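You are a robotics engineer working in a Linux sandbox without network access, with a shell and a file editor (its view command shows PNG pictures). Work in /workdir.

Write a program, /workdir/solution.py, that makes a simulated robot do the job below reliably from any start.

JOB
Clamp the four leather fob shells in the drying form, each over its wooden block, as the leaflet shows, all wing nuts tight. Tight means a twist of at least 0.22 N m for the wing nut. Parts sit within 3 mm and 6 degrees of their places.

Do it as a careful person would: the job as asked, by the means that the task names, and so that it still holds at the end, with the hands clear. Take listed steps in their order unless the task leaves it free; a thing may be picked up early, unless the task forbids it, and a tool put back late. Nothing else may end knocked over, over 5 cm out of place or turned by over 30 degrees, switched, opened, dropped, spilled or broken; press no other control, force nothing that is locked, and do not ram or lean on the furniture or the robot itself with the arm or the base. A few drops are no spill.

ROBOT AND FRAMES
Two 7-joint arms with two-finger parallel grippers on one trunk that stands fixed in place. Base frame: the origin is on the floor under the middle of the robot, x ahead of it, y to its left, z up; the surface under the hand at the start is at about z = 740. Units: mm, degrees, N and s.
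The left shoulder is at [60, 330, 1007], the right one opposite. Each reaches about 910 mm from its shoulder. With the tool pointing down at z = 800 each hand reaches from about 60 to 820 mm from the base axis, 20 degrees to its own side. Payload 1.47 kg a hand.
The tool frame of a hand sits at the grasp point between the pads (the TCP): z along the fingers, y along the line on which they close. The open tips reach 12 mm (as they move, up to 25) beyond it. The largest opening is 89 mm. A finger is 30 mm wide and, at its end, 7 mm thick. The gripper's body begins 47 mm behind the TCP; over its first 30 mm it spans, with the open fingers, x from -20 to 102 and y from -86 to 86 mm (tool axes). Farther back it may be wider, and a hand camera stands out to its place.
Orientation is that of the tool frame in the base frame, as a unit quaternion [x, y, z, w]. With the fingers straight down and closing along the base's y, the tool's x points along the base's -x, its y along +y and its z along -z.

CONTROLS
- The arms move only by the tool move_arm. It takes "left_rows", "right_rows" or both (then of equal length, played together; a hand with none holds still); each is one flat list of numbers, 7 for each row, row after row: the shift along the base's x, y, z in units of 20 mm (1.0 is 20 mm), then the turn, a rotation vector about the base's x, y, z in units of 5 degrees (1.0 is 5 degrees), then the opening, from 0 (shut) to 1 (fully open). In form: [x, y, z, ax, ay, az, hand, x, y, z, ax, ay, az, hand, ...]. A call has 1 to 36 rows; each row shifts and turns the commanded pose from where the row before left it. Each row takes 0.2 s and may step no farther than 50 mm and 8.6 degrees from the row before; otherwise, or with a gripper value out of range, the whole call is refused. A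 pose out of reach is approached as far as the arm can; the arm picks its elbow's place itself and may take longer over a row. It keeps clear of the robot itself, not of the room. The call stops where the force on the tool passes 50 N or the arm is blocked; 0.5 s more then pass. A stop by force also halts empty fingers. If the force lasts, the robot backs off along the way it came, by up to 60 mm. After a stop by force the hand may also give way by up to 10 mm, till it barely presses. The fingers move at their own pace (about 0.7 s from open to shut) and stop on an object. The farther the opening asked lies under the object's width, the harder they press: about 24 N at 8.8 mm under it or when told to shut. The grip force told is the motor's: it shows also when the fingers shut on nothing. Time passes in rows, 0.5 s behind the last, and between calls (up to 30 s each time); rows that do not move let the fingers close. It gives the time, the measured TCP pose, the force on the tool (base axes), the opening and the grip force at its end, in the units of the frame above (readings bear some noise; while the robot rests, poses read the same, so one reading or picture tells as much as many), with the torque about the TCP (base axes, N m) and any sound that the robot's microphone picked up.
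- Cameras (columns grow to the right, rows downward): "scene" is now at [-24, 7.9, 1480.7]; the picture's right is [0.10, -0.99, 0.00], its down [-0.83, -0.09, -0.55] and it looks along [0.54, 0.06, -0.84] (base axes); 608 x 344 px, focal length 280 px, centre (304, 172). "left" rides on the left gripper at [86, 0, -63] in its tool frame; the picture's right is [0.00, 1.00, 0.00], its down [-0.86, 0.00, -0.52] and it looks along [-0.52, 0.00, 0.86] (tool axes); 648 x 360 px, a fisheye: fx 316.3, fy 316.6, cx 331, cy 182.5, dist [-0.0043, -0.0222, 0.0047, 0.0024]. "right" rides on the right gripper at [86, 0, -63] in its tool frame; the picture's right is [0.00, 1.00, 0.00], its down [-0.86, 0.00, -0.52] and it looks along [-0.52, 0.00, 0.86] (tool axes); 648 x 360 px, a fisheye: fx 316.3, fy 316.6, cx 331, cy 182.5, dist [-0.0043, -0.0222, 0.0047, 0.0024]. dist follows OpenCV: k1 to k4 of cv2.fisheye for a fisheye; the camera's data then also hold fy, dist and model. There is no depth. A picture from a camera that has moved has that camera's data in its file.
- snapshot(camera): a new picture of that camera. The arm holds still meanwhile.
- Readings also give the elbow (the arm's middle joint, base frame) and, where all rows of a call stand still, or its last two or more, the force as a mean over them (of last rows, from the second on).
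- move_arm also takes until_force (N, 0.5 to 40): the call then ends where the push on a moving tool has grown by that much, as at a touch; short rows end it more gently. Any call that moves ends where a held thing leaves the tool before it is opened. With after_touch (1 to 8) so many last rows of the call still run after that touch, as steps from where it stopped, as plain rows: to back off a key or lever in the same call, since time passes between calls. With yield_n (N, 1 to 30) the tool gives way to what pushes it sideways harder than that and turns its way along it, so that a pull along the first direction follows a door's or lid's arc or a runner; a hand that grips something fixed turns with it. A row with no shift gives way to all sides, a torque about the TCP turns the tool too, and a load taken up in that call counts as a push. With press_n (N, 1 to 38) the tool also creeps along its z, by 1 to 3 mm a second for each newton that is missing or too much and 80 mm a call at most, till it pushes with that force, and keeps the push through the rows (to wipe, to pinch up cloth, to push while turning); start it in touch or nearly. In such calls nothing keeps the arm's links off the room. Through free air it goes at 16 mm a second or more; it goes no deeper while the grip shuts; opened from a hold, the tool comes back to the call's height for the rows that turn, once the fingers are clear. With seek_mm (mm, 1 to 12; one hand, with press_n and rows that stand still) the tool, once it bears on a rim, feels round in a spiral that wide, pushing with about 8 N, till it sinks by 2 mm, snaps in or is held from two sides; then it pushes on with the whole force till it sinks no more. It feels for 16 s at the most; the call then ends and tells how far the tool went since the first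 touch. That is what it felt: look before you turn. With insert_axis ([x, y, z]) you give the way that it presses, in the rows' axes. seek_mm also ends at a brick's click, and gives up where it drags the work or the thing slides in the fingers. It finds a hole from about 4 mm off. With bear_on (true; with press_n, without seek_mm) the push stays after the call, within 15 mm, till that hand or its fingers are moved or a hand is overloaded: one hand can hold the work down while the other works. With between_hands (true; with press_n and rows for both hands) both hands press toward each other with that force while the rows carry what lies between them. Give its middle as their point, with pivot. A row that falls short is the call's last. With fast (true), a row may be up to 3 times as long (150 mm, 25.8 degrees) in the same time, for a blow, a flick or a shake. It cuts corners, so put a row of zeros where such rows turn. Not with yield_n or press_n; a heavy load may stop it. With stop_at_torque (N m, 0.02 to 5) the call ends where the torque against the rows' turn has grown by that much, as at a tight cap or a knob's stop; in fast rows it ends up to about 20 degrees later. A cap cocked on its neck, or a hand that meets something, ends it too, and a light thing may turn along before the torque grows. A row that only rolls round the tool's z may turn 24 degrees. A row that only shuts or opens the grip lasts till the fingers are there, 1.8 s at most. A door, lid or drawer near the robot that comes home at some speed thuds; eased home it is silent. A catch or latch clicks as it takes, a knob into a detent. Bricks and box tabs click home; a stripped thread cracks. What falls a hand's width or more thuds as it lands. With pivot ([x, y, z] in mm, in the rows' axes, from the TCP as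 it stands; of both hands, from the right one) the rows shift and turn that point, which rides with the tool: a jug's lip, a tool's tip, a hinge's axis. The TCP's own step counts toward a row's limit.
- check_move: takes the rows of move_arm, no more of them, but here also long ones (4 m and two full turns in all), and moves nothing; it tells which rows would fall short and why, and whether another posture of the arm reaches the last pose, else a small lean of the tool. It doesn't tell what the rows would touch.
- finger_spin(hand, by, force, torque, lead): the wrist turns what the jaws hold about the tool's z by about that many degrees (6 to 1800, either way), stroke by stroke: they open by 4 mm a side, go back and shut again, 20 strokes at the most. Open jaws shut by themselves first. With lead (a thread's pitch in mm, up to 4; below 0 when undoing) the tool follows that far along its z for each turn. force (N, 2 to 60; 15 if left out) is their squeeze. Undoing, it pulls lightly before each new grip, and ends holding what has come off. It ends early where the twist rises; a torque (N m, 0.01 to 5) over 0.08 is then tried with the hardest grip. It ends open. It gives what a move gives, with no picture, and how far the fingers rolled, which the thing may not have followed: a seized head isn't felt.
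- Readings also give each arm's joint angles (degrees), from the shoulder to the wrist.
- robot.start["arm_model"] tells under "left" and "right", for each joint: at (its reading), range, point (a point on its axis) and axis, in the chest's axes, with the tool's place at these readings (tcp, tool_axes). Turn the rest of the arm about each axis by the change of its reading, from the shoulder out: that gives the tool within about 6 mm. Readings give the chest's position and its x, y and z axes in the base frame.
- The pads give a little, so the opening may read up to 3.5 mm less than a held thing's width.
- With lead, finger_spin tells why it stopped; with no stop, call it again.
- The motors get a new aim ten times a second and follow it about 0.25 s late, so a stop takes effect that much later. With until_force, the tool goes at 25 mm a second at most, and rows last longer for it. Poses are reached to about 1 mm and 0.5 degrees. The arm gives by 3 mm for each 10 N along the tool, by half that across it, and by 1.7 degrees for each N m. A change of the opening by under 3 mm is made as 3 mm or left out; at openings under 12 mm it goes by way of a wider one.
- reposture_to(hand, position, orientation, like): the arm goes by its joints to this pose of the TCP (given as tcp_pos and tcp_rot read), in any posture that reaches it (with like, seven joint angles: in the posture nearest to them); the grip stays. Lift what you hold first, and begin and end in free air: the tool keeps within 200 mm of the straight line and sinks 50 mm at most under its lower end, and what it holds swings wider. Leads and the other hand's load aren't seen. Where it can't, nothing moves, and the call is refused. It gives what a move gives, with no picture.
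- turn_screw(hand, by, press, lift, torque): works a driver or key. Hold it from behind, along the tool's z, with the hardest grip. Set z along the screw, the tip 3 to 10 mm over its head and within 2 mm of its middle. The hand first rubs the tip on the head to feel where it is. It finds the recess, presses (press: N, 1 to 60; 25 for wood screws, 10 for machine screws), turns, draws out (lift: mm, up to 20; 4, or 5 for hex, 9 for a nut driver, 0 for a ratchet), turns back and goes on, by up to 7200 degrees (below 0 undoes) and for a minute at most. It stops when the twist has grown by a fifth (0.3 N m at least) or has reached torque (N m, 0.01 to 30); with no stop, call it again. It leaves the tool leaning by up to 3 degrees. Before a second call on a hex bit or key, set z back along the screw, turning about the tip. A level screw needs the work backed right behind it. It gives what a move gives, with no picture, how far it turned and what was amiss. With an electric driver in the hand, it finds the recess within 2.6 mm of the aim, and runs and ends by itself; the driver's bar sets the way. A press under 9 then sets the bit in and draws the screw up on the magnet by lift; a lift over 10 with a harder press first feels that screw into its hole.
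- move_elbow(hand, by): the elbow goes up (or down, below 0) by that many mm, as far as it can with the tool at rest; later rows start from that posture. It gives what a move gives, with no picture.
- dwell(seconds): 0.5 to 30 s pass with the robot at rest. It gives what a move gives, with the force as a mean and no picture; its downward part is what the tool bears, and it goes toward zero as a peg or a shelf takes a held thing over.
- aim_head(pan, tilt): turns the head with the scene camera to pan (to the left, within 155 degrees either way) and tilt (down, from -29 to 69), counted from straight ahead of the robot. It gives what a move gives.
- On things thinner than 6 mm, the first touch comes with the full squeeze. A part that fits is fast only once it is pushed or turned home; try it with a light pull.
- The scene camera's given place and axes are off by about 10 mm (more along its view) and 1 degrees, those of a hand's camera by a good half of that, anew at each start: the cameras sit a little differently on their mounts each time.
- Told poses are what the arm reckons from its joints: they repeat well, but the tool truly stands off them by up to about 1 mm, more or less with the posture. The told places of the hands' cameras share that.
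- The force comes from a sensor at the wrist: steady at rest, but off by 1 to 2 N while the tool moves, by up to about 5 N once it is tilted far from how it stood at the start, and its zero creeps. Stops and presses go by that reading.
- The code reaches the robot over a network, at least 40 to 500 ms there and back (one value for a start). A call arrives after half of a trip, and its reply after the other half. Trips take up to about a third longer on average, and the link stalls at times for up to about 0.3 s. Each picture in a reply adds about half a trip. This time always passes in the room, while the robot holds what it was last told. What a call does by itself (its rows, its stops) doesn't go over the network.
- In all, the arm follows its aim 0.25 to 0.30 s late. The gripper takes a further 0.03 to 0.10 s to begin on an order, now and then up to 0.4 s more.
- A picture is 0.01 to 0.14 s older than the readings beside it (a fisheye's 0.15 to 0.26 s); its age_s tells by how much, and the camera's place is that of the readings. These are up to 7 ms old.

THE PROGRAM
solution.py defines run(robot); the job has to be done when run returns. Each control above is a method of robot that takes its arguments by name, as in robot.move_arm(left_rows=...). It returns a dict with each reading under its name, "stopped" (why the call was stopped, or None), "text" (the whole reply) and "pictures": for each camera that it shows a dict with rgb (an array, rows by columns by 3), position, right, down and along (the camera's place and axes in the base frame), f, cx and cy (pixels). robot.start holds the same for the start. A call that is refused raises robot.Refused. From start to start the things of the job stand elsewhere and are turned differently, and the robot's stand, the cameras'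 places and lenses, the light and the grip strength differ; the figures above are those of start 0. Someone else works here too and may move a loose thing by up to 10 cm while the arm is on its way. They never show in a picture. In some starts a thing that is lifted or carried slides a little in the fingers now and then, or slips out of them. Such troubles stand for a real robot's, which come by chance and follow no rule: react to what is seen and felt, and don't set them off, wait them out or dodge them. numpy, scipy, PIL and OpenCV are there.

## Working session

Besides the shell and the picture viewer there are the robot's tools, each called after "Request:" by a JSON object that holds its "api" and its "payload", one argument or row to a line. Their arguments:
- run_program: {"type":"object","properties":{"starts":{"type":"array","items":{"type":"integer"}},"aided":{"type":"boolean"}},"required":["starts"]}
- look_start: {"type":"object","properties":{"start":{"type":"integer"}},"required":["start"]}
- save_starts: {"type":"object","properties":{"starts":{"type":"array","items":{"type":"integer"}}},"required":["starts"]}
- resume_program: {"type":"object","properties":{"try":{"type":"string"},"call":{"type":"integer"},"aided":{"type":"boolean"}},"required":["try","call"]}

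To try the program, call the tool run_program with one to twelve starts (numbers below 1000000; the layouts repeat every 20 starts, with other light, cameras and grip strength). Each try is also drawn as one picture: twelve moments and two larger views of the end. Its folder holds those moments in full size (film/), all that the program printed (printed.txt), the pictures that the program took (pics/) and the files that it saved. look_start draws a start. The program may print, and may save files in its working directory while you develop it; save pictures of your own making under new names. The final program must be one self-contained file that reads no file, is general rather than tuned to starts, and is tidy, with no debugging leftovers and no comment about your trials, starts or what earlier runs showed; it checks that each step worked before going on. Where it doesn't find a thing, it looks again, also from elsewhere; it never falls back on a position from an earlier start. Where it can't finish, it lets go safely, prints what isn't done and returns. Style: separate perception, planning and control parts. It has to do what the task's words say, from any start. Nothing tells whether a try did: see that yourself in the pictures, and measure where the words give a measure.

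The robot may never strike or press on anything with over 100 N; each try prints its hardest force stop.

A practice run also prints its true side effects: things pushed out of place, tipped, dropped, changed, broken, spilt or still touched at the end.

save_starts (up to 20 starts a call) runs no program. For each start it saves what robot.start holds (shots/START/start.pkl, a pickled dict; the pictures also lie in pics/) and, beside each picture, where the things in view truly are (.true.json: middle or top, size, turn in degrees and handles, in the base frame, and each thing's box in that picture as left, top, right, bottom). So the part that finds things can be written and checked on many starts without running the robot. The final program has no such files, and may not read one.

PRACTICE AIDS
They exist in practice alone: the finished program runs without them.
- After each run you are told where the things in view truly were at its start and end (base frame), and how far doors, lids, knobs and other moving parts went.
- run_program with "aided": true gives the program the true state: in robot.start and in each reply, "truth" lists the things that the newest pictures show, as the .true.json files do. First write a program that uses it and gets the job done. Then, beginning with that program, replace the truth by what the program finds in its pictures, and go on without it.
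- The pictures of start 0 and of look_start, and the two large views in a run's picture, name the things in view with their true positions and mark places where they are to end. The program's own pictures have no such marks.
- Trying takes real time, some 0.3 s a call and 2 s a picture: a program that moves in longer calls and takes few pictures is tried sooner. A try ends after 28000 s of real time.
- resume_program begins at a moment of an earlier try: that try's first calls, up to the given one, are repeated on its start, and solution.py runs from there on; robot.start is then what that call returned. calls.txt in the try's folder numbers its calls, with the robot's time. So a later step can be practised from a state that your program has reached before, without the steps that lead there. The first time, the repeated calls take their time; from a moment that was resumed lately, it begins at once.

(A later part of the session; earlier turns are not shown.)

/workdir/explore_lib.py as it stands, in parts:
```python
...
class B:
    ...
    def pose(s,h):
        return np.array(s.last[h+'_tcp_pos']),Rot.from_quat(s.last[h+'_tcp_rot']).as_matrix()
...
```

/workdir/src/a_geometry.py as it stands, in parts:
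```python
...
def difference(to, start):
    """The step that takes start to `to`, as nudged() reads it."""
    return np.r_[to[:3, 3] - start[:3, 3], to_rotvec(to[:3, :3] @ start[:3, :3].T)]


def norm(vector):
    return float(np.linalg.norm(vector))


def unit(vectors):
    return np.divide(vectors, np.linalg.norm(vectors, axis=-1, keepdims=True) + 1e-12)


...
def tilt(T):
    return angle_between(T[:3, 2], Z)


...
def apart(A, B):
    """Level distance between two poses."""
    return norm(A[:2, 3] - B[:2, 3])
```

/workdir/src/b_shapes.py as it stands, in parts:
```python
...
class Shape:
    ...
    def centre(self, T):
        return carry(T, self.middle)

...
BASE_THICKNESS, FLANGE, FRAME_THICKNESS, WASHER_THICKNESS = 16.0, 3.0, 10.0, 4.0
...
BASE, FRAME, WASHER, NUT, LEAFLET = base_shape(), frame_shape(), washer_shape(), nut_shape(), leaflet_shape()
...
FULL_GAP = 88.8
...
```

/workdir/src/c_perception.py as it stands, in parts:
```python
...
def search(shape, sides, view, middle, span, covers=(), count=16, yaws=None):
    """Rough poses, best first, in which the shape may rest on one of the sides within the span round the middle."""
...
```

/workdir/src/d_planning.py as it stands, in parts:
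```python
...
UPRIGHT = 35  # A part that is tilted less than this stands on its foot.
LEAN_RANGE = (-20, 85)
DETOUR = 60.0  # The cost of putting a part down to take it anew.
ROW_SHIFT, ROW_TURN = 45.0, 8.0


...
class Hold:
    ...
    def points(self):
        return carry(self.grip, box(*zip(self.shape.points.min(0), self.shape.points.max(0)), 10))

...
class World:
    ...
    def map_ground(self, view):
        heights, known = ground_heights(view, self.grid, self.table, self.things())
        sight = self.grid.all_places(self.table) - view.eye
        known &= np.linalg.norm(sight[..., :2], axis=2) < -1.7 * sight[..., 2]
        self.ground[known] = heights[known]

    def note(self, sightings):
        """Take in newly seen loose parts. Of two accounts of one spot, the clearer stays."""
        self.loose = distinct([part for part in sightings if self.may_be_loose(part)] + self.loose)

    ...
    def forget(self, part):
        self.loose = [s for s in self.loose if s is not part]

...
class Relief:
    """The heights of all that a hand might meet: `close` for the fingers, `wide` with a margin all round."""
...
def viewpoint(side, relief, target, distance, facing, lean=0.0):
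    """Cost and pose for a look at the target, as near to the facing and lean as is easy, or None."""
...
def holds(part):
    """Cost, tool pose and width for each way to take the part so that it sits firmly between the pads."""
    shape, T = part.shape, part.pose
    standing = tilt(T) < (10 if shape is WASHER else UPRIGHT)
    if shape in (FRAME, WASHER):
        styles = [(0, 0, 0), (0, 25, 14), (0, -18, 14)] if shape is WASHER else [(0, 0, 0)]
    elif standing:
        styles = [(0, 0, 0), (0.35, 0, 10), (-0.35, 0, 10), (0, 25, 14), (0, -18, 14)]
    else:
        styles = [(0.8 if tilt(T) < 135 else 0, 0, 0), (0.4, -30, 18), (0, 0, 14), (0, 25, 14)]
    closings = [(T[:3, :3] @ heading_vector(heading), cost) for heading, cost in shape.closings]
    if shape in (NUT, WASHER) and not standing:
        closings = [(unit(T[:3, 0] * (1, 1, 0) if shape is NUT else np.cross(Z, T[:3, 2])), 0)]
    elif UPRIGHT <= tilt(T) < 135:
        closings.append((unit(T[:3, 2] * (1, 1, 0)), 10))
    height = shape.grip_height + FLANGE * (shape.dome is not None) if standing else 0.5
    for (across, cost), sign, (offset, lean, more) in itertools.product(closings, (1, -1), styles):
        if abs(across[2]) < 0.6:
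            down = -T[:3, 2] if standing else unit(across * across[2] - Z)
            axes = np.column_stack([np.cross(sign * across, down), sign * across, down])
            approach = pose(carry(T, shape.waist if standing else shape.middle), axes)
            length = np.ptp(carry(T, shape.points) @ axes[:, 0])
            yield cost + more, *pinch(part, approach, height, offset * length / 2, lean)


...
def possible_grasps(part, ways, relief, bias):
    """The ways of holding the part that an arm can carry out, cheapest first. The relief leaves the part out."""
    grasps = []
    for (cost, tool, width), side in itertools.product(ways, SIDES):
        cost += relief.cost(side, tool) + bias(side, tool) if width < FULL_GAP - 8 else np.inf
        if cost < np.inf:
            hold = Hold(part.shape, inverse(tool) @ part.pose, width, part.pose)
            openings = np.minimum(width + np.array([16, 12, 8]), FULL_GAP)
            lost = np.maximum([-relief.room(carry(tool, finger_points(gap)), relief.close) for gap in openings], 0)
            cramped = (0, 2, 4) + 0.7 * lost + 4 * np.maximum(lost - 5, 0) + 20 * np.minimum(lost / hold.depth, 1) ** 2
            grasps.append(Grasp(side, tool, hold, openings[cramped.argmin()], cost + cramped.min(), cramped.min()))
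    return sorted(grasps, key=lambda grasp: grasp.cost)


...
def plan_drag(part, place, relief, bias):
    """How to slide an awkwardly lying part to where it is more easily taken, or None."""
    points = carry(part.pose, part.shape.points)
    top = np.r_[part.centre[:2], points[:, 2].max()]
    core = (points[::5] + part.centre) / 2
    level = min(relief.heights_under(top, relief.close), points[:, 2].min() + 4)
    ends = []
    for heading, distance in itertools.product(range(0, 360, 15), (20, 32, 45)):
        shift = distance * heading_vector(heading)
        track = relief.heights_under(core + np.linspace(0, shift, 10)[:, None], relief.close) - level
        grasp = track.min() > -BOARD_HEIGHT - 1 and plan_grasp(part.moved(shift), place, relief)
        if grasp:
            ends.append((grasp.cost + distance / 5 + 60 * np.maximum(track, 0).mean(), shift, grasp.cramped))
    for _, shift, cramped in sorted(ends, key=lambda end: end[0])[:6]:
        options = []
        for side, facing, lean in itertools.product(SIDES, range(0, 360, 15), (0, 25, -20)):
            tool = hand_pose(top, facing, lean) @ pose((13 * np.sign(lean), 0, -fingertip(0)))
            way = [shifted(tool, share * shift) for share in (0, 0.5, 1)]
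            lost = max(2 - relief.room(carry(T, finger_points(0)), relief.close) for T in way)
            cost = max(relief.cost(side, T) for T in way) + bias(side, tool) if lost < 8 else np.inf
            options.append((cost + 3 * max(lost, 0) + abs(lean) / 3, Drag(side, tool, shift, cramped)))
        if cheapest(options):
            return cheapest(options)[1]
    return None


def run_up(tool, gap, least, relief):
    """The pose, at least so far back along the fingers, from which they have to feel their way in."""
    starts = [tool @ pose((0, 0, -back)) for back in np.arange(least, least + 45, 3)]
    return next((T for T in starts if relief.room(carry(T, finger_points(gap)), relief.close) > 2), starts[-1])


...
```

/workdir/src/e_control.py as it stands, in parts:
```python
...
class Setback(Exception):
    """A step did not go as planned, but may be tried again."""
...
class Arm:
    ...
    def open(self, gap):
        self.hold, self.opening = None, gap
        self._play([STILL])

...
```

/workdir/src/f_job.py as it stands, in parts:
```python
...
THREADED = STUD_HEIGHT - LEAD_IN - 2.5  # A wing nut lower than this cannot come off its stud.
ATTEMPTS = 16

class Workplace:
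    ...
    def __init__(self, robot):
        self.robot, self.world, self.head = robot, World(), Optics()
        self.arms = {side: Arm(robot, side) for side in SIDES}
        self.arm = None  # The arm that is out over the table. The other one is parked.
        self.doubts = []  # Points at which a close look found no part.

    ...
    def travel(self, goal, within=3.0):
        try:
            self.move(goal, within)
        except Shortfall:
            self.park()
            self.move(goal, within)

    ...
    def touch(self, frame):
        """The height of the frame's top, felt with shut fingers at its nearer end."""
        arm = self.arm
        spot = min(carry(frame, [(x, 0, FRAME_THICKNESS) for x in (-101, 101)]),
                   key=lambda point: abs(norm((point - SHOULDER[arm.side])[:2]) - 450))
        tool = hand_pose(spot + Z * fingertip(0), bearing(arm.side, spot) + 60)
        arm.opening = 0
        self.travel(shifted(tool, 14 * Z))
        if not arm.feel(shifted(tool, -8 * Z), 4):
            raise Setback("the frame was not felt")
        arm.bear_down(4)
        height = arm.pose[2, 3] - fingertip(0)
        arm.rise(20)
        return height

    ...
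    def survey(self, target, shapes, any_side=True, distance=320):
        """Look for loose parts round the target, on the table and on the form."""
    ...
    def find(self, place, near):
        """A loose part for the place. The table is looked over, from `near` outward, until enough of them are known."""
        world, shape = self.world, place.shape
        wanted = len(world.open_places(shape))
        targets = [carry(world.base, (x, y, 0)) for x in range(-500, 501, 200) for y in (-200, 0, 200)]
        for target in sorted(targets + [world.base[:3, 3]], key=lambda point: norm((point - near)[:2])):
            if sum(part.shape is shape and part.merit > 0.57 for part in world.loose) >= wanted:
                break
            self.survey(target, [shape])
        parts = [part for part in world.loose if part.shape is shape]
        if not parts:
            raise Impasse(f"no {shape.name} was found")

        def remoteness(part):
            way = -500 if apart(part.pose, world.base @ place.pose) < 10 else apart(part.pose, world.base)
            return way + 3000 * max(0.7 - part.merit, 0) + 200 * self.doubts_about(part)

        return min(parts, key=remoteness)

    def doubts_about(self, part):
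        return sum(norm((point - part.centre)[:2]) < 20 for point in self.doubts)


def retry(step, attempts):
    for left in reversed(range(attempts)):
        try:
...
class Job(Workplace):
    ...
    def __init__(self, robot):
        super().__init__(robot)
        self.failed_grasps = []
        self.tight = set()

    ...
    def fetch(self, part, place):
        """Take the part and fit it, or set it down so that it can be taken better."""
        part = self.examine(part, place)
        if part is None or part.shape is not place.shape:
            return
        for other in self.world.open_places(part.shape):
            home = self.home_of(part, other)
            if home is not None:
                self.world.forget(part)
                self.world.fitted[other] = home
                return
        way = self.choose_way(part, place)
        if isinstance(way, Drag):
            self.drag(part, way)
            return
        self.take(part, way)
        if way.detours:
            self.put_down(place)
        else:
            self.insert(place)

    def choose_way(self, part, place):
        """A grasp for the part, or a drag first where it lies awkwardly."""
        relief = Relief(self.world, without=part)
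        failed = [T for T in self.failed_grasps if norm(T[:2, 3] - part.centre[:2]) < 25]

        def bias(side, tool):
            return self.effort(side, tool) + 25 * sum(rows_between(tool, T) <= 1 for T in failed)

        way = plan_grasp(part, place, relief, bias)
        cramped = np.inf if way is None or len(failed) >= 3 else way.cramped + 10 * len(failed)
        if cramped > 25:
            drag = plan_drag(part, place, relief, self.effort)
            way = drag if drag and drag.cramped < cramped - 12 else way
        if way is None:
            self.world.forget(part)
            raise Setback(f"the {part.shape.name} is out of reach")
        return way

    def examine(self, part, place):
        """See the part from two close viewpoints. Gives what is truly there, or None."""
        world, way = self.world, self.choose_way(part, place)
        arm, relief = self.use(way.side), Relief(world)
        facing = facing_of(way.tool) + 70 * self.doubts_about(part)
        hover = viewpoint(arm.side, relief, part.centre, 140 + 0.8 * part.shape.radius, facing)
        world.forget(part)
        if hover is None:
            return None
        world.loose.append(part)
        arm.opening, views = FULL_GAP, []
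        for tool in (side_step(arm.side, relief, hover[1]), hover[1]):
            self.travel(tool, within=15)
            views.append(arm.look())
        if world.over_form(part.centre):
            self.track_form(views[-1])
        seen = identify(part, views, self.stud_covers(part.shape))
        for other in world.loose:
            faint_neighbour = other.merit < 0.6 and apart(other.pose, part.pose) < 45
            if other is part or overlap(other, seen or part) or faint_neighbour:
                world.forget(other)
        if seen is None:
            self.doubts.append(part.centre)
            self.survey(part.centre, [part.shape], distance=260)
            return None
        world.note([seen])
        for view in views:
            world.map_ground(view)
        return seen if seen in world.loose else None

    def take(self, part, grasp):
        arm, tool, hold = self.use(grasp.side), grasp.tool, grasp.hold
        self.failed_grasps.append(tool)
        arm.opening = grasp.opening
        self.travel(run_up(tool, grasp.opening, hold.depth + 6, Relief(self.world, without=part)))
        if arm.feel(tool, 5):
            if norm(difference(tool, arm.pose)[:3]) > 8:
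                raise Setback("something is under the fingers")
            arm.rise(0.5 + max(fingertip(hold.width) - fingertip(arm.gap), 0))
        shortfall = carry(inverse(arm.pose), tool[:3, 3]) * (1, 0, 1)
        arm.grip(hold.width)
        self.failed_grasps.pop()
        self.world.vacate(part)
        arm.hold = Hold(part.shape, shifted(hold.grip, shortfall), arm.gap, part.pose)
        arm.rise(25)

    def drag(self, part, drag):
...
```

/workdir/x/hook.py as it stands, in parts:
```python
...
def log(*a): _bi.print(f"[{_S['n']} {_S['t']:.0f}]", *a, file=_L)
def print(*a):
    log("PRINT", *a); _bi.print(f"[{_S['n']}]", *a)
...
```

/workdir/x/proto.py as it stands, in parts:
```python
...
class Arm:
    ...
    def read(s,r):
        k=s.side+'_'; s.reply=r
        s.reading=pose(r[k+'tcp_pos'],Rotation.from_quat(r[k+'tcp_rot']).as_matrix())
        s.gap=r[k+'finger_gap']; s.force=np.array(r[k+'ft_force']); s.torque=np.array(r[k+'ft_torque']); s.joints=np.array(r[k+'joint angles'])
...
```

```bash
cd /workdir && cp -r src src_v8 && cat lib.py && for s in 126 127 128 140; do grep -h "grasp " runs/023_start$s/log.txt | sed -E 's/.* cr ([0-9.]+).*/\1/' ; done | sort -n | awk '{a[int($1/2)*2]++} END{for(k in a) print k, a[k]}' | sort -n; grep -h "grasp " runs/022_*/log.txt | sed -E 's/.* cr ([0-9.]+).*/\1/' | sort -n | awk '{a[int($1/2)*2]++} END{for(k in a) print k, a[k]}' | sort -n | tr '\n' ';'; grep -h "END real" runs/023*/log.txt; nproc; free -g
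```

```text
import pickle,json,glob,os,sys,time
for f in sorted(glob.glob('/workdir/src/[a-f]_*.py')): exec(compile(open(f).read(),f,'exec'))
def loadp(f):
    d=pickle.load(open(f,'rb')); return list(d['pictures'].values())[0]
def save(n,im): cv2.imwrite('/workdir/v/'+n+'.png',np.ascontiguousarray(im[...,::-1]) if im.ndim==3 else im)
def draw(view,items,sc=1.5,mask=False,im=None):
    im=np.clip(view.rgb,0,255).astype(np.uint8) if im is None else im
    im=cv2.resize((255*(im/255.)**.8).astype(np.uint8),None,fx=sc,fy=sc,interpolation=cv2.INTER_CUBIC)
    if mask:
        m=cv2.resize(view.hidden(),None,fx=sc,fy=sc)>.5; im[cv2.Canny(m.astype(np.uint8)*255,50,100)>0]=(255,0,0)
    for sh,T in items:
        P,n,K=contour(sh,T,view); uv=view.project(carry(T,P))
        for u in uv:
            x,y=np.round((u+.5)*sc-.5).astype(int)
            if 0<=x<im.shape[1] and 0<=y<im.shape[0]: im[y:y+1+(sc>2),x:x+1+(sc>2)]=(0,255,255)
    return im
np.set_printoptions(precision=2,suppress=True,linewidth=200)
def truth_of(s):
    T={}
    for f in glob.glob(f'/workdir/shots/{s}/pics/*.true.json'):
        d=json.load(open(f))
        for t in (d if isinstance(d,list) else d['things']): T[(t['name'],tuple(t['centre']))]=t
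    return list(T.values())
def load_view(f,optics):
    d=pickle.load(open(f,'rb')); p=list(d['pictures'].values())[0]
    if 'correction' in d and np.abs(d['correction']-np.eye(4)).max()>0: optics.correction=d['correction']
    return View(p,optics,d.get('gap'))
def views_of(s,side,names):
    o=Optics(); return [load_view(f'/workdir/runs/009_start{s}/{side}_{n}.pkl',o) for n in names]
_optics={}
def run_view(run,n):
    """View for snapshot call n of a run folder, with the optics' mat colour learnt from the earlier pictures."""
    d=f'/workdir/runs/{run}'
    looks=sorted(int(os.path.basename(f)[4:-3]) for f in glob.glob(d+'/look*.pk'))
    pics=sorted(f for f in glob.glob(d+'/pics/*.png') if 'scene' not in f and '/000_' not in f)
    def pic(f):
        p=json.load(open(f[:-4]+'.json')); p['rgb']=cv2.imread(f)[...,::-1].copy(); return p
    f=pics[looks.index(n)]; side=f.split('_')[-1][:-4]
    if (run,side) not in _optics:
        o=_optics[run,side]=Optics()
        for g in [g for g in pics if side in os.path.basename(g)][:14]: View(pic(g),o)
    o=copy.copy(_optics[run,side]); o.mat_samples=list(o.mat_samples)
    m=pickle.load(open(f'{d}/look{n}.pk','rb')); o.correction=m['correction']
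    v=View(pic(f),o,m['gap']); v.meta=m; v.raw=pic(f)['rgb']; return v
def crop(view,items,centre,half=55,sc=4):
    u=view.project(np.array(centre,float)); im=draw(view,items,sc,im=getattr(view,'raw',None))
    im=cv2.copyMakeBorder(im,half*sc,half*sc,half*sc,half*sc,cv2.BORDER_CONSTANT)
    x,y=np.clip(np.round(u*sc).astype(int),0,np.array(view.size)*sc); return im[y:y+2*half*sc,x:x+2*half*sc]
def grid(ims,cols):
    ims=list(ims)+[np.zeros_like(ims[0])]*(-len(ims)%cols)
    return np.vstack([np.hstack(ims[i:i+cols]) for i in range(0,len(ims),cols)])
0 141
2 13
4 4
6 2
8 5
10 5
12 3
14 1
0 491;2 27;4 20;6 9;8 10;10 10;12 1;14 6;16 4;18 3;20 2;26 1;30 2;62 1;90 1;106 1;146 1;154 1;[355 673] END real 1250.671627998352
[744 1471] END real 2878.6090426445007
[319 600] END real 1140.3765940666199
[875 1800] END real 3245.7377033233643
[725 1199] END real 2643.263150691986
[604 1004] END real 2245.7844088077545
[812 1606] END real 3280.808663368225
[703 1298] END real 2913.809077501297
[909 1595] END real 5739.397352218628
[1027 1594] END real 5743.069002628326
[997 1592] END real 5779.972043037415
[1032 1712] END real 5815.062926054001
2
               total        used        free      shared  buff/cache   available
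Mem:               3           0           3           0           0           3
Swap:              0           0           0
```

```bash
cd /workdir && grep -n "does not go into" runs/023_start127/log.txt | head -3; n=$(grep -n "does not go into" runs/023_start127/log.txt | head -1 | cut -d: -f1); sed -n "$((n-45)),$((n+6))p" runs/023_start127/log.txt | cut -c1-190
```

```text
619:[339 541] SETBACK in insert the washer does not go into its place
620:[339 541] PRINT Trying again, as the washer does not go into its place.
[316 514]    . snapshot right
[316 514] held [-1.   0.1  0.6  0.5 -2.6  0.7] q0.96 d0.60 v0.81 [646.5 149.2 783.7] 
[316 514] lower False [ 0.3 -0.2 13.1 -0.5  2.4 -0.2]
[317 515]    . move_arm r 3  [646.  149.4 835.4] tw -13.4 ln 23.4 gap 23.6 F [0.3, -0.5, 0.3] T [0.08, 0.07, 0.02] q [ 31  52  14  70 -27  38  30] el [ 278 -183 1146] sw 34 
[317 515] miss [0.3 0.2 2.5 0.1 0.  0. ]
[318 517]    . move_arm r 7  [595.5  46.8 922.5] tw -9.6 ln 14.8 gap 23.6 F [0.6, -0.4, 0.3] T [0.05, 0.1, 0.02] q [ 19  29  21  91 -17  47  20] el [ 230 -253 1239] sw 38 
[319 517]    . snapshot right
[319 517] form True [ 0.3  0.3  0.9 -0.1] [592.   45.7 756.5] yaw -95.4 tilt 0.0 q0.95 v0.73
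[320 520]    . move_arm r 7  [635.2 144.4 836. ] tw -13.4 ln 25.9 gap 23.6 F [0.5, -0.8, 0.3] T [0.11, 0.1, 0.05] q [ 32  48  12  77 -29  33  33] el [ 269 -187 1164] sw 34 
[321 520]    . snapshot right
[321 520] held [-0.2 -0.1  0.2  0.1 -1.5 -0.2] q0.99 d0.00 v0.81 [636.2 144.1 807.8] 
[321 520] form True [-0.2 -0.2 -1.   0.1] [591.8  45.5 755.5] yaw -95.3 tilt 0.0 q0.91 v0.34
[321 520] has_washer False washer c[646.4 149.  770.5] yaw -95.3 tilt 0.0 q0.15 d0.80 v0.53
[321 520] stud [-0.2  0.5 -0. ] q0.67 v1.00
[322 522]    . move_arm r 4  [645.3 150.1 819.9] tw -13.5 ln 27.2 gap 23.6 F [0.4, -0.6, 0.5] T [0.08, 0.09, 0.04] q [ 33  52  11  75 -30  30  34] el [ 275 -181 1149] sw 33 
[323 523]    . move_arm r 2  [644.9 148.9 820. ] tw -13.4 ln 27.6 gap 23.6 F [0.5, -0.6, 0.3] T [0.07, 0.09, 0.04] q [ 33  51  10  76 -30  30  34] el [ 274 -181 1150] sw 32 
[324 524]    . move_arm r 8 {'until_force': 2.5} [644.5 149.  811.6] tw -13.5 ln 27.5 gap 23.6 F [0.4, -0.8, 0.8] T [0.08, 0.17, 0.05] q [ 33  52  10  76 -30  29  35] el [ 275 -179 1147] sw 
[325 525]    . move_arm r 2 {'press_n': 4} [644.6 149.1 811.7] tw -13.4 ln 27.6 gap 23.6 F [-0.3, -1.6, 3.5] T [0.05, 0.22, 0.06] q [ 33  52  10  76 -30  29  35] el [ 275 -179 1147] sw 32 
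[326 525]    . snapshot right
[326 525] bias [0.15, -0.07, 0.13, 0.2, -0.04, 0.13]
[326 525] held [-0.7  0.1  0.4  0.5 -4.8  1.6] q0.97 d0.66 v0.81 [646.3 149.  783. ] 
[326 525] lower False [-0.3 -0.5 12.5 -0.9  4.5 -1.1]
[327 526]    . move_arm r 3  [644.4 149.2 836.5] tw -13.4 ln 27.6 gap 23.6 F [0.2, -0.6, 0.0] T [0.09, 0.03, 0.02] q [ 33  50  11  76 -29  31  34] el [ 271 -183 1158] sw 32 
[327 526] miss [ 0.2 -0.1  1.4  0.   0.   0. ]
[328 528]    . move_arm r 7  [595.9  47.1 922. ] tw -9.2 ln 15.1 gap 23.6 F [0.3, -0.6, 0.1] T [0.1, 0.06, 0.02] q [ 19  29  20  92 -16  47  20] el [ 229 -252 1239] sw 36 
[329 528]    . snapshot right
[329 528] form True [ 1.   0.1  0.7 -0. ] [592.8  45.7 756.2] yaw -95.3 tilt 0.0 q0.96 v0.73
[330 532]    . move_arm r 12  [644.3 133.9 836.2] tw 48.5 ln 32.1 gap 23.6 F [0.6, -0.5, 0.3] T [0.05, 0.1, 0.06] q [  5  60  44  73 -17  38 -51] el [ 329 -268 1120] sw 83 
[331 533]    . move_elbo r 0 {'hand': 'right', 'by': 150} [644.7 134.3 836. ] tw 48.4 ln 32.1 gap 23.6 F [0.7, -0.5, 0.3] T [0.05, 0.11, 0.05] q [ 17  53  25  73  10  37 -66] el [ 305 -231 1
[332 533]    . snapshot right
[332 533] bias [-0.14, 0.2, -0.06, 0.15, 0.06, 0.19]
[332 533] held [-0.1 -0.1 -0.   0.2  0.9 -0.1] q0.98 d0.00 v0.81 [646.9 137.3 807. ] 
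[332 533] form True [-0.7 -0.1 -0.5  0.3] [592.1  45.6 755.7] yaw -95.1 tilt 0.0 q0.92 v0.28
[332 533] has_washer False washer c[646.1 149.1 770.7] yaw -35.2 tilt 0.0 q0.16 d0.80 v0.40
[332 533] stud [ 0.   0.3 -0. ] q0.74 v0.81
[333 535]    . move_arm r 4  [643.8 147.2 821.5] tw 47.7 ln 31.1 gap 23.6 F [0.8, -0.6, 0.3] T [0.07, 0.14, 0.07] q [ 20  56  23  70   9  37 -64] el [ 307 -219 1130] sw 35 
[334 536]    . move_arm r 2  [644.8 147.  820.2] tw 47.8 ln 31.1 gap 23.6 F [0.7, -0.4, 0.1] T [0.06, 0.11, 0.06] q [ 20  56  23  69   9  37 -64] el [ 308 -219 1129] sw 35 
[335 537]    . move_arm r 2  [644.1 145.9 820.8] tw 47.3 ln 31.8 gap 23.6 F [0.7, -0.2, 0.2] T [0.02, 0.11, 0.05] q [ 19  56  24  70   9  36 -64] el [ 308 -221 1131] sw 36 
[336 539]    . move_arm r 8 {'until_force': 2.5} [643.6 146.4 812.1] tw 47.3 ln 31.8 gap 23.6 F [0.7, -0.7, 0.9] T [-0.01, 0.09, 0.04] q [ 19  57  24  70   9  36 -64] el [ 309 -220 1127] sw 
[337 540]    . move_arm r 2 {'press_n': 4} [643.7 146.9 812.2] tw 47.3 ln 31.9 gap 23.6 F [-0.1, -0.7, 3.5] T [-0.01, 0.09, 0.04] q [ 19  57  24  70   9  35 -64] el [ 309 -220 1127] sw 36 
[338 540]    . snapshot right
[338 540] held [-0.1 -0.  -0.  -0.1 -4.6 -0. ] q0.97 d0.45 v0.82 [646.3 149.8 783.3] 
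[338 540] lower False [-0.1  0.1 12.6 -4.1  0.1 -0.7]
[339 541]    . move_arm r 3  [643.6 146.7 836.1] tw 47.2 ln 31.8 gap 23.6 F [0.7, -0.5, 0.3] T [0.05, 0.1, 0.05] q [ 19  55  24  70   9  38 -63] el [ 305 -222 1138] sw 36 
[339 541] miss [ 0.1  0.2  2.3  0.1 -0.1  0.1]
[339 541] SETBACK in insert the washer does not go into its place
[339 541] PRINT Trying again, as the washer does not go into its place.
[339 541] == recover washer [-108.   45.] real 1580
[340 542]    . move_arm r 3  [643.5 146.6 861.3] tw 47.2 ln 31.8 gap 23.6 F [0.5, -0.7, 0.1] T [0.08, 0.09, 0.05] q [ 19  52  24  70   9  40 -62] el [ 300 -224 1148] sw 35 
[340 542] == put_down washer [-108.   45.] real 1583
[341 547]    . move_arm r 9  [434.6  -5.3 787.7] tw 79.4 ln 18.2 gap 23.6 F [0.1, -0.1, 0.2] T [0.01, 0.02, 0.01] q [  1  25  35 124   7  34 -93] el [ 223 -297 1254] sw 58 
[342 548]    . move_elbo r 0 {'hand': 'right', 'by': 150} [434.6  -5.1 788.1] tw 79.5 ln 18.3 gap 23.6 F [0.3, -0.3, 0.2] T [0.05, 0.05, 0.02] q [  16   22   20  124   19   36 -101] el [ 205
```

```bash
cd /workdir && python3 - <<'E'
import glob,re,collections
for f in sorted(glob.glob('runs/02[0-3]_*/log.txt')):
    cur=None; ln=None
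    for l in open(f):
        m=re.search(r'== insert (.*?) \[',l)
        if m: cur=m.group(1)
        m=re.search(r' ln ([0-9.]+) gap',l)
        if m: ln=m.group(1)
        m=re.search(r'lower (True|False) \[(.*?)\]',l)
        if m:
            d=[float(x) for x in m.group(2).split()]
            if m.group(1)=='False' or (cur=='washer' and d[2]>3): print(f.split('/')[1],cur,m.group(1),d,'lean',ln)
E
grep -h "lower True" runs/02[0-3]_*/log.txt | wc -l
```

```text
021_start1005 washer True [0.8, 0.3, 3.3, 0.2, -0.1, -0.3] lean 1.6
021_start1017 washer True [0.1, 0.5, 4.8, -4.4, 7.2, 0.4] lean 1.3
021_start1019 washer True [-1.2, -1.9, 4.0, -3.5, 5.5, -0.5] lean 1.2
021_start1019 washer True [0.8, 0.3, 3.9, -0.1, 0.0, 0.5] lean 24.9
021_start143 washer True [1.0, 0.6, 4.2, 1.7, 1.2, -0.1] lean 5.4
022_start1005 square block False [0.3, -0.1, 7.8, 0.1, -0.0, -0.0] lean 0.4
022_start1052 washer True [0.5, 0.3, 3.8, -0.1, -0.8, 0.1] lean 2.9
022_start123 oval block False [0.7, -0.7, 7.9, -3.3, -0.2, 0.1] lean 0.7
022_start123 washer False [-1.0, -1.7, 10.4, -8.6, 4.0, 0.7] lean 23.8
022_start123 washer True [-0.8, 0.2, 6.4, 0.8, 3.1, -0.8] lean 33.1
022_start124 washer True [-0.5, -1.2, 3.5, -1.0, 0.9, -0.1] lean 0.8
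022_start134 washer True [0.3, 0.5, 4.1, 2.7, 5.5, 0.3] lean 0.8
022_start138 wing nut False [-0.4, 0.0, 3.2, -0.1, 0.3, -0.4] lean 0.9
022_start142 washer True [0.8, 0.3, 5.5, -0.7, 0.2, -0.1] lean 23.7
023_start1011 washer True [0.4, -0.5, 11.9, 0.6, -0.6, -0.3] lean 23.2
023_start1014 washer True [-0.2, 0.6, 3.1, 0.4, 0.2, 0.6] lean 1.2
023_start1014 washer True [-0.6, 1.2, 4.6, 3.6, 7.9, 0.6] lean 1.9
023_start1036 washer True [1.0, 0.2, 6.4, 0.8, -0.3, -0.6] lean 0.7
023_start1036 washer True [-0.4, 0.3, 6.4, -0.4, -0.0, -0.2] lean 24.6
023_start127 washer False [-0.6, 0.5, 11.9, -0.5, 2.3, 0.2] lean 1.0
023_start127 washer False [0.3, -0.2, 13.1, -0.5, 2.4, -0.2] lean 23.4
023_start127 washer False [-0.3, -0.5, 12.5, -0.9, 4.5, -1.1] lean 27.6
023_start127 washer False [-0.1, 0.1, 12.6, -4.1, 0.1, -0.7] lean 31.9
023_start128 oval block False [0.3, -0.7, 7.7, 0.3, 1.3, 0.0] lean 0.6
023_start128 oval block False [0.4, -0.6, 7.5, -0.1, 0.0, 0.1] lean 1.1
023_start128 wing nut False [-0.9, -0.9, 3.8, -0.5, 0.8, 0.6] lean 0.9
536
```

```bash
cd /workdir && for r in 022_start1005 022_start123 023_start128 022_start138 023_start127; do echo "#### $r"; grep -B9 "lower False" runs/$r/log.txt | grep -v "snapshot\|bias\|miss\|form\|has_w" | sed -E 's/ T \[.*sw -?[0-9]+//' | cut -c1-230 | head -24; done
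```

```text
#### 022_start1005
[162 383]    . move_arm l 13  [625.8  30.2 812.7] tw -69.3 ln 0.3 gap 32.4 F [0.3, -0.3, -0.2] 
[163 383] held [-0.4  0.2  0.2  0.   0.2  0. ] q0.98 d0.98 v0.67 [625.7  30.1 792.4] 
[164 386]    . move_arm l 4  [627.5  30.6 798. ] tw -69.3 ln 0.3 gap 32.4 F [0.2, 0.0, -0.1] 
[165 388]    . move_arm l 6 {'until_force': 2.5} [627.1  30.6 790.4] tw -69.3 ln 0.2 gap 32.4 F [-0.1, 0.0, -0.2] stopped in row 5 (left hand): the force on the tool changed by as much as was asked; the commanded pose now li
[166 390]    . move_arm l 2 {'press_n': 6} [627.4  30.4 790.9] tw -69.3 ln 0.4 gap 32.4 F [-3.9, 1.9, 7.4] 
[167 390] held [ 0.2  0.  -0.1 -0.   0.1  0. ] q0.95 d0.98 v0.67 [627.1  30.3 770.6] 
[167 390] lower False [ 0.3 -0.1  7.8  0.1 -0.  -0. ]
#### 022_start123
[68 170] held [-1.7  0.   1.3  0.2 -0.9 -0.8] q0.95 d0.95 v0.77 [556.3   6.5 792.2] 
[69 172]    . move_arm l 4  [556.1  17.1 801.5] tw 122.1 ln 0.6 gap 33.6 F [0.0, 0.2, 0.0] 
[70 174]    . move_arm l 6 {'until_force': 2.5} [556.8  17.1 793.7] tw 122.0 ln 0.6 gap 33.6 F [0.1, 0.6, -0.3] stopped in row 5 (left hand): the force on the tool changed by as much as was asked; the commanded pose now li
[71 175]    . move_arm l 2 {'press_n': 6} [556.9  17.  793.8] tw 122.0 ln 0.7 gap 33.6 F [-3.2, 2.5, 6.7] 
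[72 175] held [-0.5 -0.  -0.7 -0.1 -3.2  0.1] q0.95 d0.92 v0.76 [557.4   7.2 772. ] 
[72 175] lower False [ 0.7 -0.7  7.9 -3.3 -0.2  0.1]
--
[335 597] stud [ 0.1  0.5 -0. ] q0.73 v1.00
[336 599]    . move_arm r 4  [634.  161.5 818.6] tw 20.4 ln 23.4 gap 24.1 F [-0.5, -0.5, 0.0] 
[337 600]    . move_arm r 2  [633.9 162.4 819.7] tw 20.4 ln 23.9 gap 24.1 F [-0.5, -0.3, 0.1] 
[338 602]    . move_arm r 2  [635.  161.6 820. ] tw 20.9 ln 23.8 gap 24.1 F [-0.6, -0.4, 0.0] 
[339 604]    . move_arm r 8 {'until_force': 2.5} [635.5 162.1 812.5] tw 20.9 ln 23.8 gap 24.1 F [-0.5, -0.2, 0.6] stopped in row 5 (right hand): the force on the tool changed by as much as was asked; the commanded pose now l
[340 605]    . move_arm r 2 {'press_n': 4} [634.2 161.7 811.8] tw 20.9 ln 23.8 gap 24.1 F [-2.4, -1.8, 4.2] 
[341 605] held [-3.1 -0.2  2.2  0.1 -9.4 -0.3] q0.95 d0.35 v0.82 [633.7 160.9 781.6] 
[341 605] lower False [-1.  -1.7 10.4 -8.6  4.   0.7]
#### 023_start128
[77 173] held [-0.5  0.5 -0.9 -0.2  0.1 -0.1] q0.97 d0.96 v0.81 [553.1  29.3 793.2] 
[78 175]    . move_arm l 4  [551.6  30.5 795.7] tw 24.7 ln 0.2 gap 56.0 F [0.2, 0.0, -0.4] 
[79 176]    . move_arm l 2  [553.2  30.1 796.2] tw 24.7 ln 0.2 gap 56.0 F [-0.3, 0.3, -0.2] 
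[80 177]    . move_arm l 2  [553.   29.3 796.2] tw 25.2 ln 0.7 gap 56.0 F [-0.4, -0.1, -0.3] 
[81 178]    . move_arm l 6 {'until_force': 2.5} [552.8  29.3 788.6] tw 25.2 ln 0.7 gap 56.0 F [-0.2, 0.4, -0.2] stopped in row 5 (left hand): the force on the tool changed by as much as was asked; the commanded pose now li
[82 179]    . move_arm l 2 {'press_n': 6} [553.1  29.3 788.6] tw 25.1 ln 0.6 gap 56.0 F [-4.1, 3.4, 8.5] 
[83 179] held [-0.1 -0.  -0.1 -0.  -1.   0.1] q0.97 d0.97 v0.81 [552.7  29.3 771. ] 
[83 179] lower False [ 0.3 -0.7  7.7  0.3  1.3  0. ]
--
[89 187]    . move_arm l 4  [552.7  29.5 796.6] tw 25.1 ln 1.1 gap 56.0 F [0.3, -0.1, -0.4] 
[90 188]    . move_arm l 2  [551.7  30.4 795.6] tw 25.5 ln 0.7 gap 56.0 F [0.2, 0.1, -0.7] 
[91 189]    . move_arm l 2  [552.7  29.1 796.9] tw 25.0 ln 1.1 gap 56.0 F [-0.3, 0.1, -0.1] 
[92 190]    . move_arm l 6 {'until_force': 2.5} [552.5  29.8 788.9] tw 24.9 ln 1.1 gap 56.0 F [-0.3, 0.1, 0.0] stopped in row 5 (left hand): the force on the tool changed by as much as was asked; the commanded pose now li
[93 191]    . move_arm l 2 {'press_n': 6} [552.4  29.8 788.9] tw 24.9 ln 1.1 gap 56.0 F [-3.6, 2.3, 7.2] 
[94 191] held [ 0.1 -0.  -0.1 -0.1 -0.2 -0.3] q0.97 d0.97 v0.81 [552.8  29.7 770.9] 
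[94 191] lower False [ 0.4 -0.6  7.5 -0.1  0.   0.1]
--
[404 676] held [-1.1  0.3  1.4  0.8  0.3  0.7] q0.79 d0.80 v0.83 [610.9 -44.7 813.5] 
[404 676] stud [ 0.5 -0.3 -0. ] q0.78 v1.00
[405 678]    . move_arm l 4  [626.  -39.9 823.9] tw 57.3 ln 0.8 gap 38.0 F [0.3, -0.5, -0.8] 
[406 679]    . move_arm l 2  [626.  -38.9 823.8] tw 57.7 ln 0.8 gap 38.0 F [0.2, -0.1, -0.8] 
[407 680]    . move_arm l 5 {'until_force': 2.5} [625.7 -40.3 814.2] tw 57.8 ln 0.9 gap 38.0 F [3.9, -3.7, -5.8] stopped in row 5 (left hand): the force on the tool changed by as much as was asked; the commanded pose now li
[408 680] held [-0.4 -0.1  0.  -0.1 -0.9 -0.2] q0.73 d0.80 v0.82 [624.1 -41.  795.8] 
[408 680] lower False [-0.9 -0.9  3.8 -0.5  0.8  0.6]
#### 022_start138
[415 670] held [-0.1  0.1 -0.2  0.3  0.7  0.1] q0.74 d0.80 v0.82 [476.3  94.5 815.1] 
[415 670] stud [ 0.5  0.9 -0. ] q0.73 v1.00
[416 672]    . move_arm r 4  [487.8 102.1 822. ] tw -13.0 ln 0.8 gap 38.1 F [-0.8, -0.6, 0.3] 
[417 673]    . move_arm r 5 {'until_force': 2.5} [486.8 101.8 812.3] tw -13.1 ln 0.9 gap 38.1 F [-1.2, -1.1, 0.0] stopped in row 5 (right hand): the force on the tool changed by as much as was asked; the commanded pose now l
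[418 673] held [ 0.1  0.   0.1 -0.2 -0.2  0.5] q0.74 d0.80 v0.82 [487.9 101.8 793.8] 
[418 673] lower False [-0.4  0.   3.2 -0.1  0.3 -0.4]
#### 023_start127
[282 463] stud [-0.4  0.9 -0. ] q0.75 v1.00
[283 465]    . move_arm r 4  [536.3 -57.8 813.8] tw -5.4 ln 0.7 gap 24.0 F [0.2, 0.0, 0.2] 
[284 466]    . move_arm r 2  [536.3 -57.6 814.9] tw -4.8 ln 1.0 gap 24.0 F [0.2, -0.1, 0.1] 
[285 467]    . move_arm r 8 {'until_force': 2.5} [536.4 -57.5 807.5] tw -4.9 ln 1.0 gap 24.0 F [-0.1, -0.2, 0.4] stopped in row 4 (right hand): the force on the tool changed by as much as was asked; the commanded pose now l
[286 468]    . move_arm r 2 {'press_n': 4} [536.4 -57.5 805.7] tw -4.9 ln 1.0 gap 24.0 F [-0.3, -0.1, 0.5] 
[287 468] held [-0.3 -0.1  0.3  0.3 -2.   0.2] q0.96 d0.88 v0.77 [536.7 -57.6 783.1] 
[287 468] lower False [-0.6  0.5 11.9 -0.5  2.3  0.2]
--
[312 510] held [-1.3  0.1  1.1 -0.1  1.8  1. ] q0.93 d0.00 v0.80 [635.4 143.4 805.4] 
[312 510] stud [-0.3  0.6 -0. ] q0.69 v1.00
[313 511]    . move_arm r 4  [646.4 149.5 819.2] tw -13.4 ln 23.4 gap 23.6 F [0.5, -0.6, 0.4] 
[314 513]    . move_arm r 8 {'until_force': 2.5} [646.2 149.5 811.6] tw -13.5 ln 23.4 gap 23.6 F [0.2, -0.6, 0.6] stopped in row 4 (right hand): the force on the tool changed by as much as was asked; the commanded pose now l
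[315 514]    . move_arm r 2 {'press_n': 4} [646.3 149.6 811.7] tw -13.4 ln 23.4 gap 23.6 F [-0.9, -1.6, 3.2] 
[316 514] held [-1.   0.1  0.6  0.5 -2.6  0.7] q0.96 d0.60 v0.81 [646.5 149.2 783.7] 
[316 514] lower False [ 0.3 -0.2 13.1 -0.5  2.4 -0.2]
--
[321 520] stud [-0.2  0.5 -0. ] q0.67 v1.00
[322 522]    . move_arm r 4  [645.3 150.1 819.9] tw -13.5 ln 27.2 gap 23.6 F [0.4, -0.6, 0.5] 
[323 523]    . move_arm r 2  [644.9 148.9 820. ] tw -13.4 ln 27.6 gap 23.6 F [0.5, -0.6, 0.3] 
[324 524]    . move_arm r 8 {'until_force': 2.5} [644.5 149.  811.6] tw -13.5 ln 27.5 gap 23.6 F [0.4, -0.8, 0.8] stopped in row 4 (right hand): the force on the tool changed by as much as was asked; the commanded pose now l
[325 525]    . move_arm r 2 {'press_n': 4} [644.6 149.1 811.7] tw -13.4 ln 27.6 gap 23.6 F [-0.3, -1.6, 3.5] 
[326 525] held [-0.7  0.1  0.4  0.5 -4.8  1.6] q0.97 d0.66 v0.81 [646.3 149.  783. ] 
[326 525] lower False [-0.3 -0.5 12.5 -0.9  4.5 -1.1]
--
```

```bash
cd /workdir && python3 - <<'E'
import re
def sub(f,a,b):
    s=open(f).read(); assert s.count(a)==1,(f,a,s.count(a)); open(f,'w').write(s.replace(a,b))
d='src/d_planning.py'; j='src/f_job.py'
sub(d,'''    if shape in (NUT, WASHER) and not standing:
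        closings = [(unit(T[:3, 0] * (1, 1, 0) if shape is NUT else np.cross(Z, T[:3, 2])), 0)]
    elif UPRIGHT <= tilt(T) < 135:
        closings.append((unit(T[:3, 2] * (1, 1, 0)), 10))
    height = shape.grip_height + FLANGE * (shape.dome is not None) if standing else 0.5
    for (across, cost), sign, (offset, lean, more) in itertools.product(closings, (1, -1), styles):
''','''    if shape in (NUT, WASHER) and not standing:
        closings = [(unit(T[:3, 0] * (1, 1, 0) if shape is NUT else np.cross(Z, T[:3, 2])), 0)]
    choices = list(itertools.product(closings, styles))
    if shape is not WASHER and UPRIGHT <= tilt(T) < 135:
        choices.append(((unit(T[:3, 2] * (1, 1, 0)), 10), (0, 0, 0)))
    height = shape.grip_height + FLANGE * (shape.dome is not None) if standing else 0.5
    for ((across, cost), (offset, lean, more)), sign in itertools.product(choices, (1, -1)):
''')
sub(d,'''            cramped = (0, 2, 4) + 0.7 * lost + 4 * np.maximum(lost - 5, 0) + 20 * np.minimum(lost / hold.depth, 1) ** 2
''','''            cramped = (0, 2, 4) + 0.7 * lost + 4 * np.maximum(lost - 5, 0) + 20 * np.minimum(lost / hold.depth, 1) ** 2
            cramped += 2 * DETOUR * (lost > LEAST_DEPTH_LOST)
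''')
sub(d,'''DETOUR = 60.0  # The cost of putting a part down to take it anew.
''','''DETOUR = 60.0  # The cost of putting a part down to take it anew.
SHORTEST_REACH = 8.0  # Fingers that are stopped farther than this from their aim do not get the part.
''')
sub(d,'LEAST_DEPTH_LOST','MOST_HELD_UP'); sub(d,'SHORTEST_REACH','MOST_HELD_UP')
sub(d,'''    top = np.r_[part.centre[:2], points[:, 2].max()]
''','''    crest = points[points[:, 2] > points[:, 2].max() - 1.5]
    top = np.r_[crest.mean(0)[:2], crest[:, 2].max()]
''')
sub(j,'''            if norm(difference(tool, arm.pose)[:3]) > 8:''','''            if norm(difference(tool, arm.pose)[:3]) > MOST_HELD_UP:''')
sub(j,'ATTEMPTS = 16','ATTEMPTS = 24')
sub(j,'''        self.failed_grasps = []
''','''        self.tried = []  # For each drag and each failed grasp, where the part lay and the tool's pose.
''')
sub(j,'''        failed = [T for T in self.failed_grasps if norm(T[:2, 3] - part.centre[:2]) < 25]
''','''        failed = [tool for where, tool in self.tried if norm((where - part.centre)[:2]) < 14]
''')
sub(j,'''            drag = plan_drag(part, place, relief, self.effort)
''','''            drag = plan_drag(part, place, relief, bias)
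''')
sub(j,'''        self.failed_grasps.append(tool)
''','''        self.tried.append((part.centre, tool))
''')
sub(j,'''        self.failed_grasps.pop()
''','''        self.tried.pop()
''')
sub(j,'''        arm.opening = 0
        self.travel(run_up(drag.tool, 0, 8, Relief(world, without=part)))
        self.failed_grasps = [T for T in self.failed_grasps if apart(T, drag.tool) > 40]
''','''        self.tried.append((part.centre, drag.tool))
        arm.opening = 0
        self.travel(run_up(drag.tool, 0, 8, Relief(world, without=part)))
''')
sub(j,'''        hover = viewpoint(arm.side, relief, part.centre, 140 + 0.8 * part.shape.radius, facing)
        world.forget(part)
        if hover is None:
            return None
        world.loose.append(part)
        arm.opening, views = FULL_GAP, []
''','''        hovers = (viewpoint(arm.side, relief, part.centre, distance + 0.8 * part.shape.radius, facing)
                  for distance in (140, 170, 200))
        hover = next(filter(None, hovers), None)
        if hover is None:
            self.give_up_on(part)
        arm.opening, views = FULL_GAP, []
''')
sub(j,'''        if way is None:
            self.world.forget(part)
            raise Setback(f"the {part.shape.name} is out of reach")
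        return way
''','''        if way is None:
            self.give_up_on(part)
        return way

    def give_up_on(self, part):
        """Drop a sighting that no hand can get at. If it was a true one, a fresh look may do better."""
        self.world.forget(part)
        self.doubts.append(part.centre)
        raise Setback(f"the {part.shape.name} is out of reach")
''')
sub(j,'''        if seen is None:
            self.doubts.append(part.centre)
            self.survey(part.centre, [part.shape], distance=260)
            return None
        world.note([seen])
        for view in views:
            world.map_ground(view)
        return seen if seen in world.loose else None
''','''        world.note([seen] if seen else [])
        if seen not in world.loose or seen.shape is not part.shape:
            self.doubts.append(part.centre)
            self.survey(part.centre, [part.shape], distance=260)
            return None
        for view in views:
            world.map_ground(view)
        return seen
''')
sub(j,'''        """See the part from two close viewpoints. Gives what is truly there, or None."""''','''        """See the part from two close viewpoints. Gives it as it truly lies, or None if it is not there."""''')
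sub(j,'''        if part is None or part.shape is not place.shape:
            return
''','''        if part is None:
            return
''')
sub(j,'''            if sum(part.shape is shape and part.merit > 0.57 for part in world.loose) >= wanted:''',
'''            if sum(part.shape is shape and self.credence(part) > 0.57 for part in world.loose) >= wanted:''')
sub(j,'''            return way + 3000 * max(0.7 - part.merit, 0) + 200 * self.doubts_about(part)
''','''            return way + 3000 * max(0.7 - self.credence(part), 0) + 50 * self.doubts_about(part)
''')
sub(j,'''        return sum(norm((point - part.centre)[:2]) < 20 for point in self.doubts)
''','''        return sum(norm((point - part.centre)[:2]) < 20 for point in self.doubts)

    def credence(self, part):
        return part.merit - 0.06 * self.doubts_about(part)
''')
sub(j,'''        self.doubts = []  # Points at which a close look found no part.''','''        self.doubts = []  # Points at which a sighting came to nothing.''')
E
diff src_v8/f_job.py src/f_job.py | head -150; awk 'length>120' src/*.py; cat t68.py | head -60
```

```text
12c12
< ATTEMPTS = 16
---
> ATTEMPTS = 24
22c22
<         self.doubts = []  # Points at which a close look found no part.
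---
>         self.doubts = []  # Points at which a sighting came to nothing.
212c212
<             if sum(part.shape is shape and part.merit > 0.57 for part in world.loose) >= wanted:
---
>             if sum(part.shape is shape and self.credence(part) > 0.57 for part in world.loose) >= wanted:
221c221
<             return way + 3000 * max(0.7 - part.merit, 0) + 200 * self.doubts_about(part)
---
>             return way + 3000 * max(0.7 - self.credence(part), 0) + 50 * self.doubts_about(part)
227a228,230
>     def credence(self, part):
>         return part.merit - 0.06 * self.doubts_about(part)
> 
243c246
<         self.failed_grasps = []
---
>         self.tried = []  # For each drag and each failed grasp, where the part lay and the tool's pose.
306c309
<         if part is None or part.shape is not place.shape:
---
>         if part is None:
327c330
<         failed = [T for T in self.failed_grasps if norm(T[:2, 3] - part.centre[:2]) < 25]
---
>         failed = [tool for where, tool in self.tried if norm((where - part.centre)[:2]) < 14]
335c338
<             drag = plan_drag(part, place, relief, self.effort)
---
>             drag = plan_drag(part, place, relief, bias)
338,339c341
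<             self.world.forget(part)
<             raise Setback(f"the {part.shape.name} is out of reach")
---
>             self.give_up_on(part)
341a344,349
>     def give_up_on(self, part):
>         """Drop a sighting that no hand can get at. If it was a true one, a fresh look may do better."""
>         self.world.forget(part)
>         self.doubts.append(part.centre)
>         raise Setback(f"the {part.shape.name} is out of reach")
> 
343c351
<         """See the part from two close viewpoints. Gives what is truly there, or None."""
---
>         """See the part from two close viewpoints. Gives it as it truly lies, or None if it is not there."""
347,348c355,357
<         hover = viewpoint(arm.side, relief, part.centre, 140 + 0.8 * part.shape.radius, facing)
<         world.forget(part)
---
>         hovers = (viewpoint(arm.side, relief, part.centre, distance + 0.8 * part.shape.radius, facing)
>                   for distance in (140, 170, 200))
>         hover = next(filter(None, hovers), None)
350,351c359
<             return None
<         world.loose.append(part)
---
>             self.give_up_on(part)
363c371,372
<         if seen is None:
---
>         world.note([seen] if seen else [])
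>         if seen not in world.loose or seen.shape is not part.shape:
367d375
<         world.note([seen])
370c378
<         return seen if seen in world.loose else None
---
>         return seen
374c382
<         self.failed_grasps.append(tool)
---
>         self.tried.append((part.centre, tool))
378c386
<             if norm(difference(tool, arm.pose)[:3]) > 8:
---
>             if norm(difference(tool, arm.pose)[:3]) > MOST_HELD_UP:
383c391
<         self.failed_grasps.pop()
---
>         self.tried.pop()
389a398
>         self.tried.append((part.centre, drag.tool))
392d400
<         self.failed_grasps = [T for T in self.failed_grasps if apart(T, drag.tool) > 40]
from lib import *
import re
for d in sorted(glob.glob('runs/022_*')):
    f=sorted(glob.glob(d+'/pics/*scene.png'))[1]; p=json.load(open(f[:-4]+'.json')); p['rgb']=cv2.imread(f)[...,::-1].copy()
    w=World(); c=table_corners(View(p,Optics()),w.grid,740); n=edge_normals(c); n*=np.sign(((c-c.mean(0))*n).sum(1,keepdims=True)); k=n[:,1].argmin()
    E=[];ctx=''
    for l in open(d+'/log.txt'):
        if '==' in l: ctx=l.split('==')[1].split()[0]
        m=re.search(r'^\[(\d+) .*   \. (\S+) r (\d+) .* el \[([^]]*)\] sw (\S+)',l)
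        if m: e=np.array(m[4].split(),float); E.append((round(-(e[:2]-c[k])@n[k]),int(m[1]),ctx,m[2],int(m[5]),int(e[2])))
    print(d[9:],sorted(E)[:4])
```

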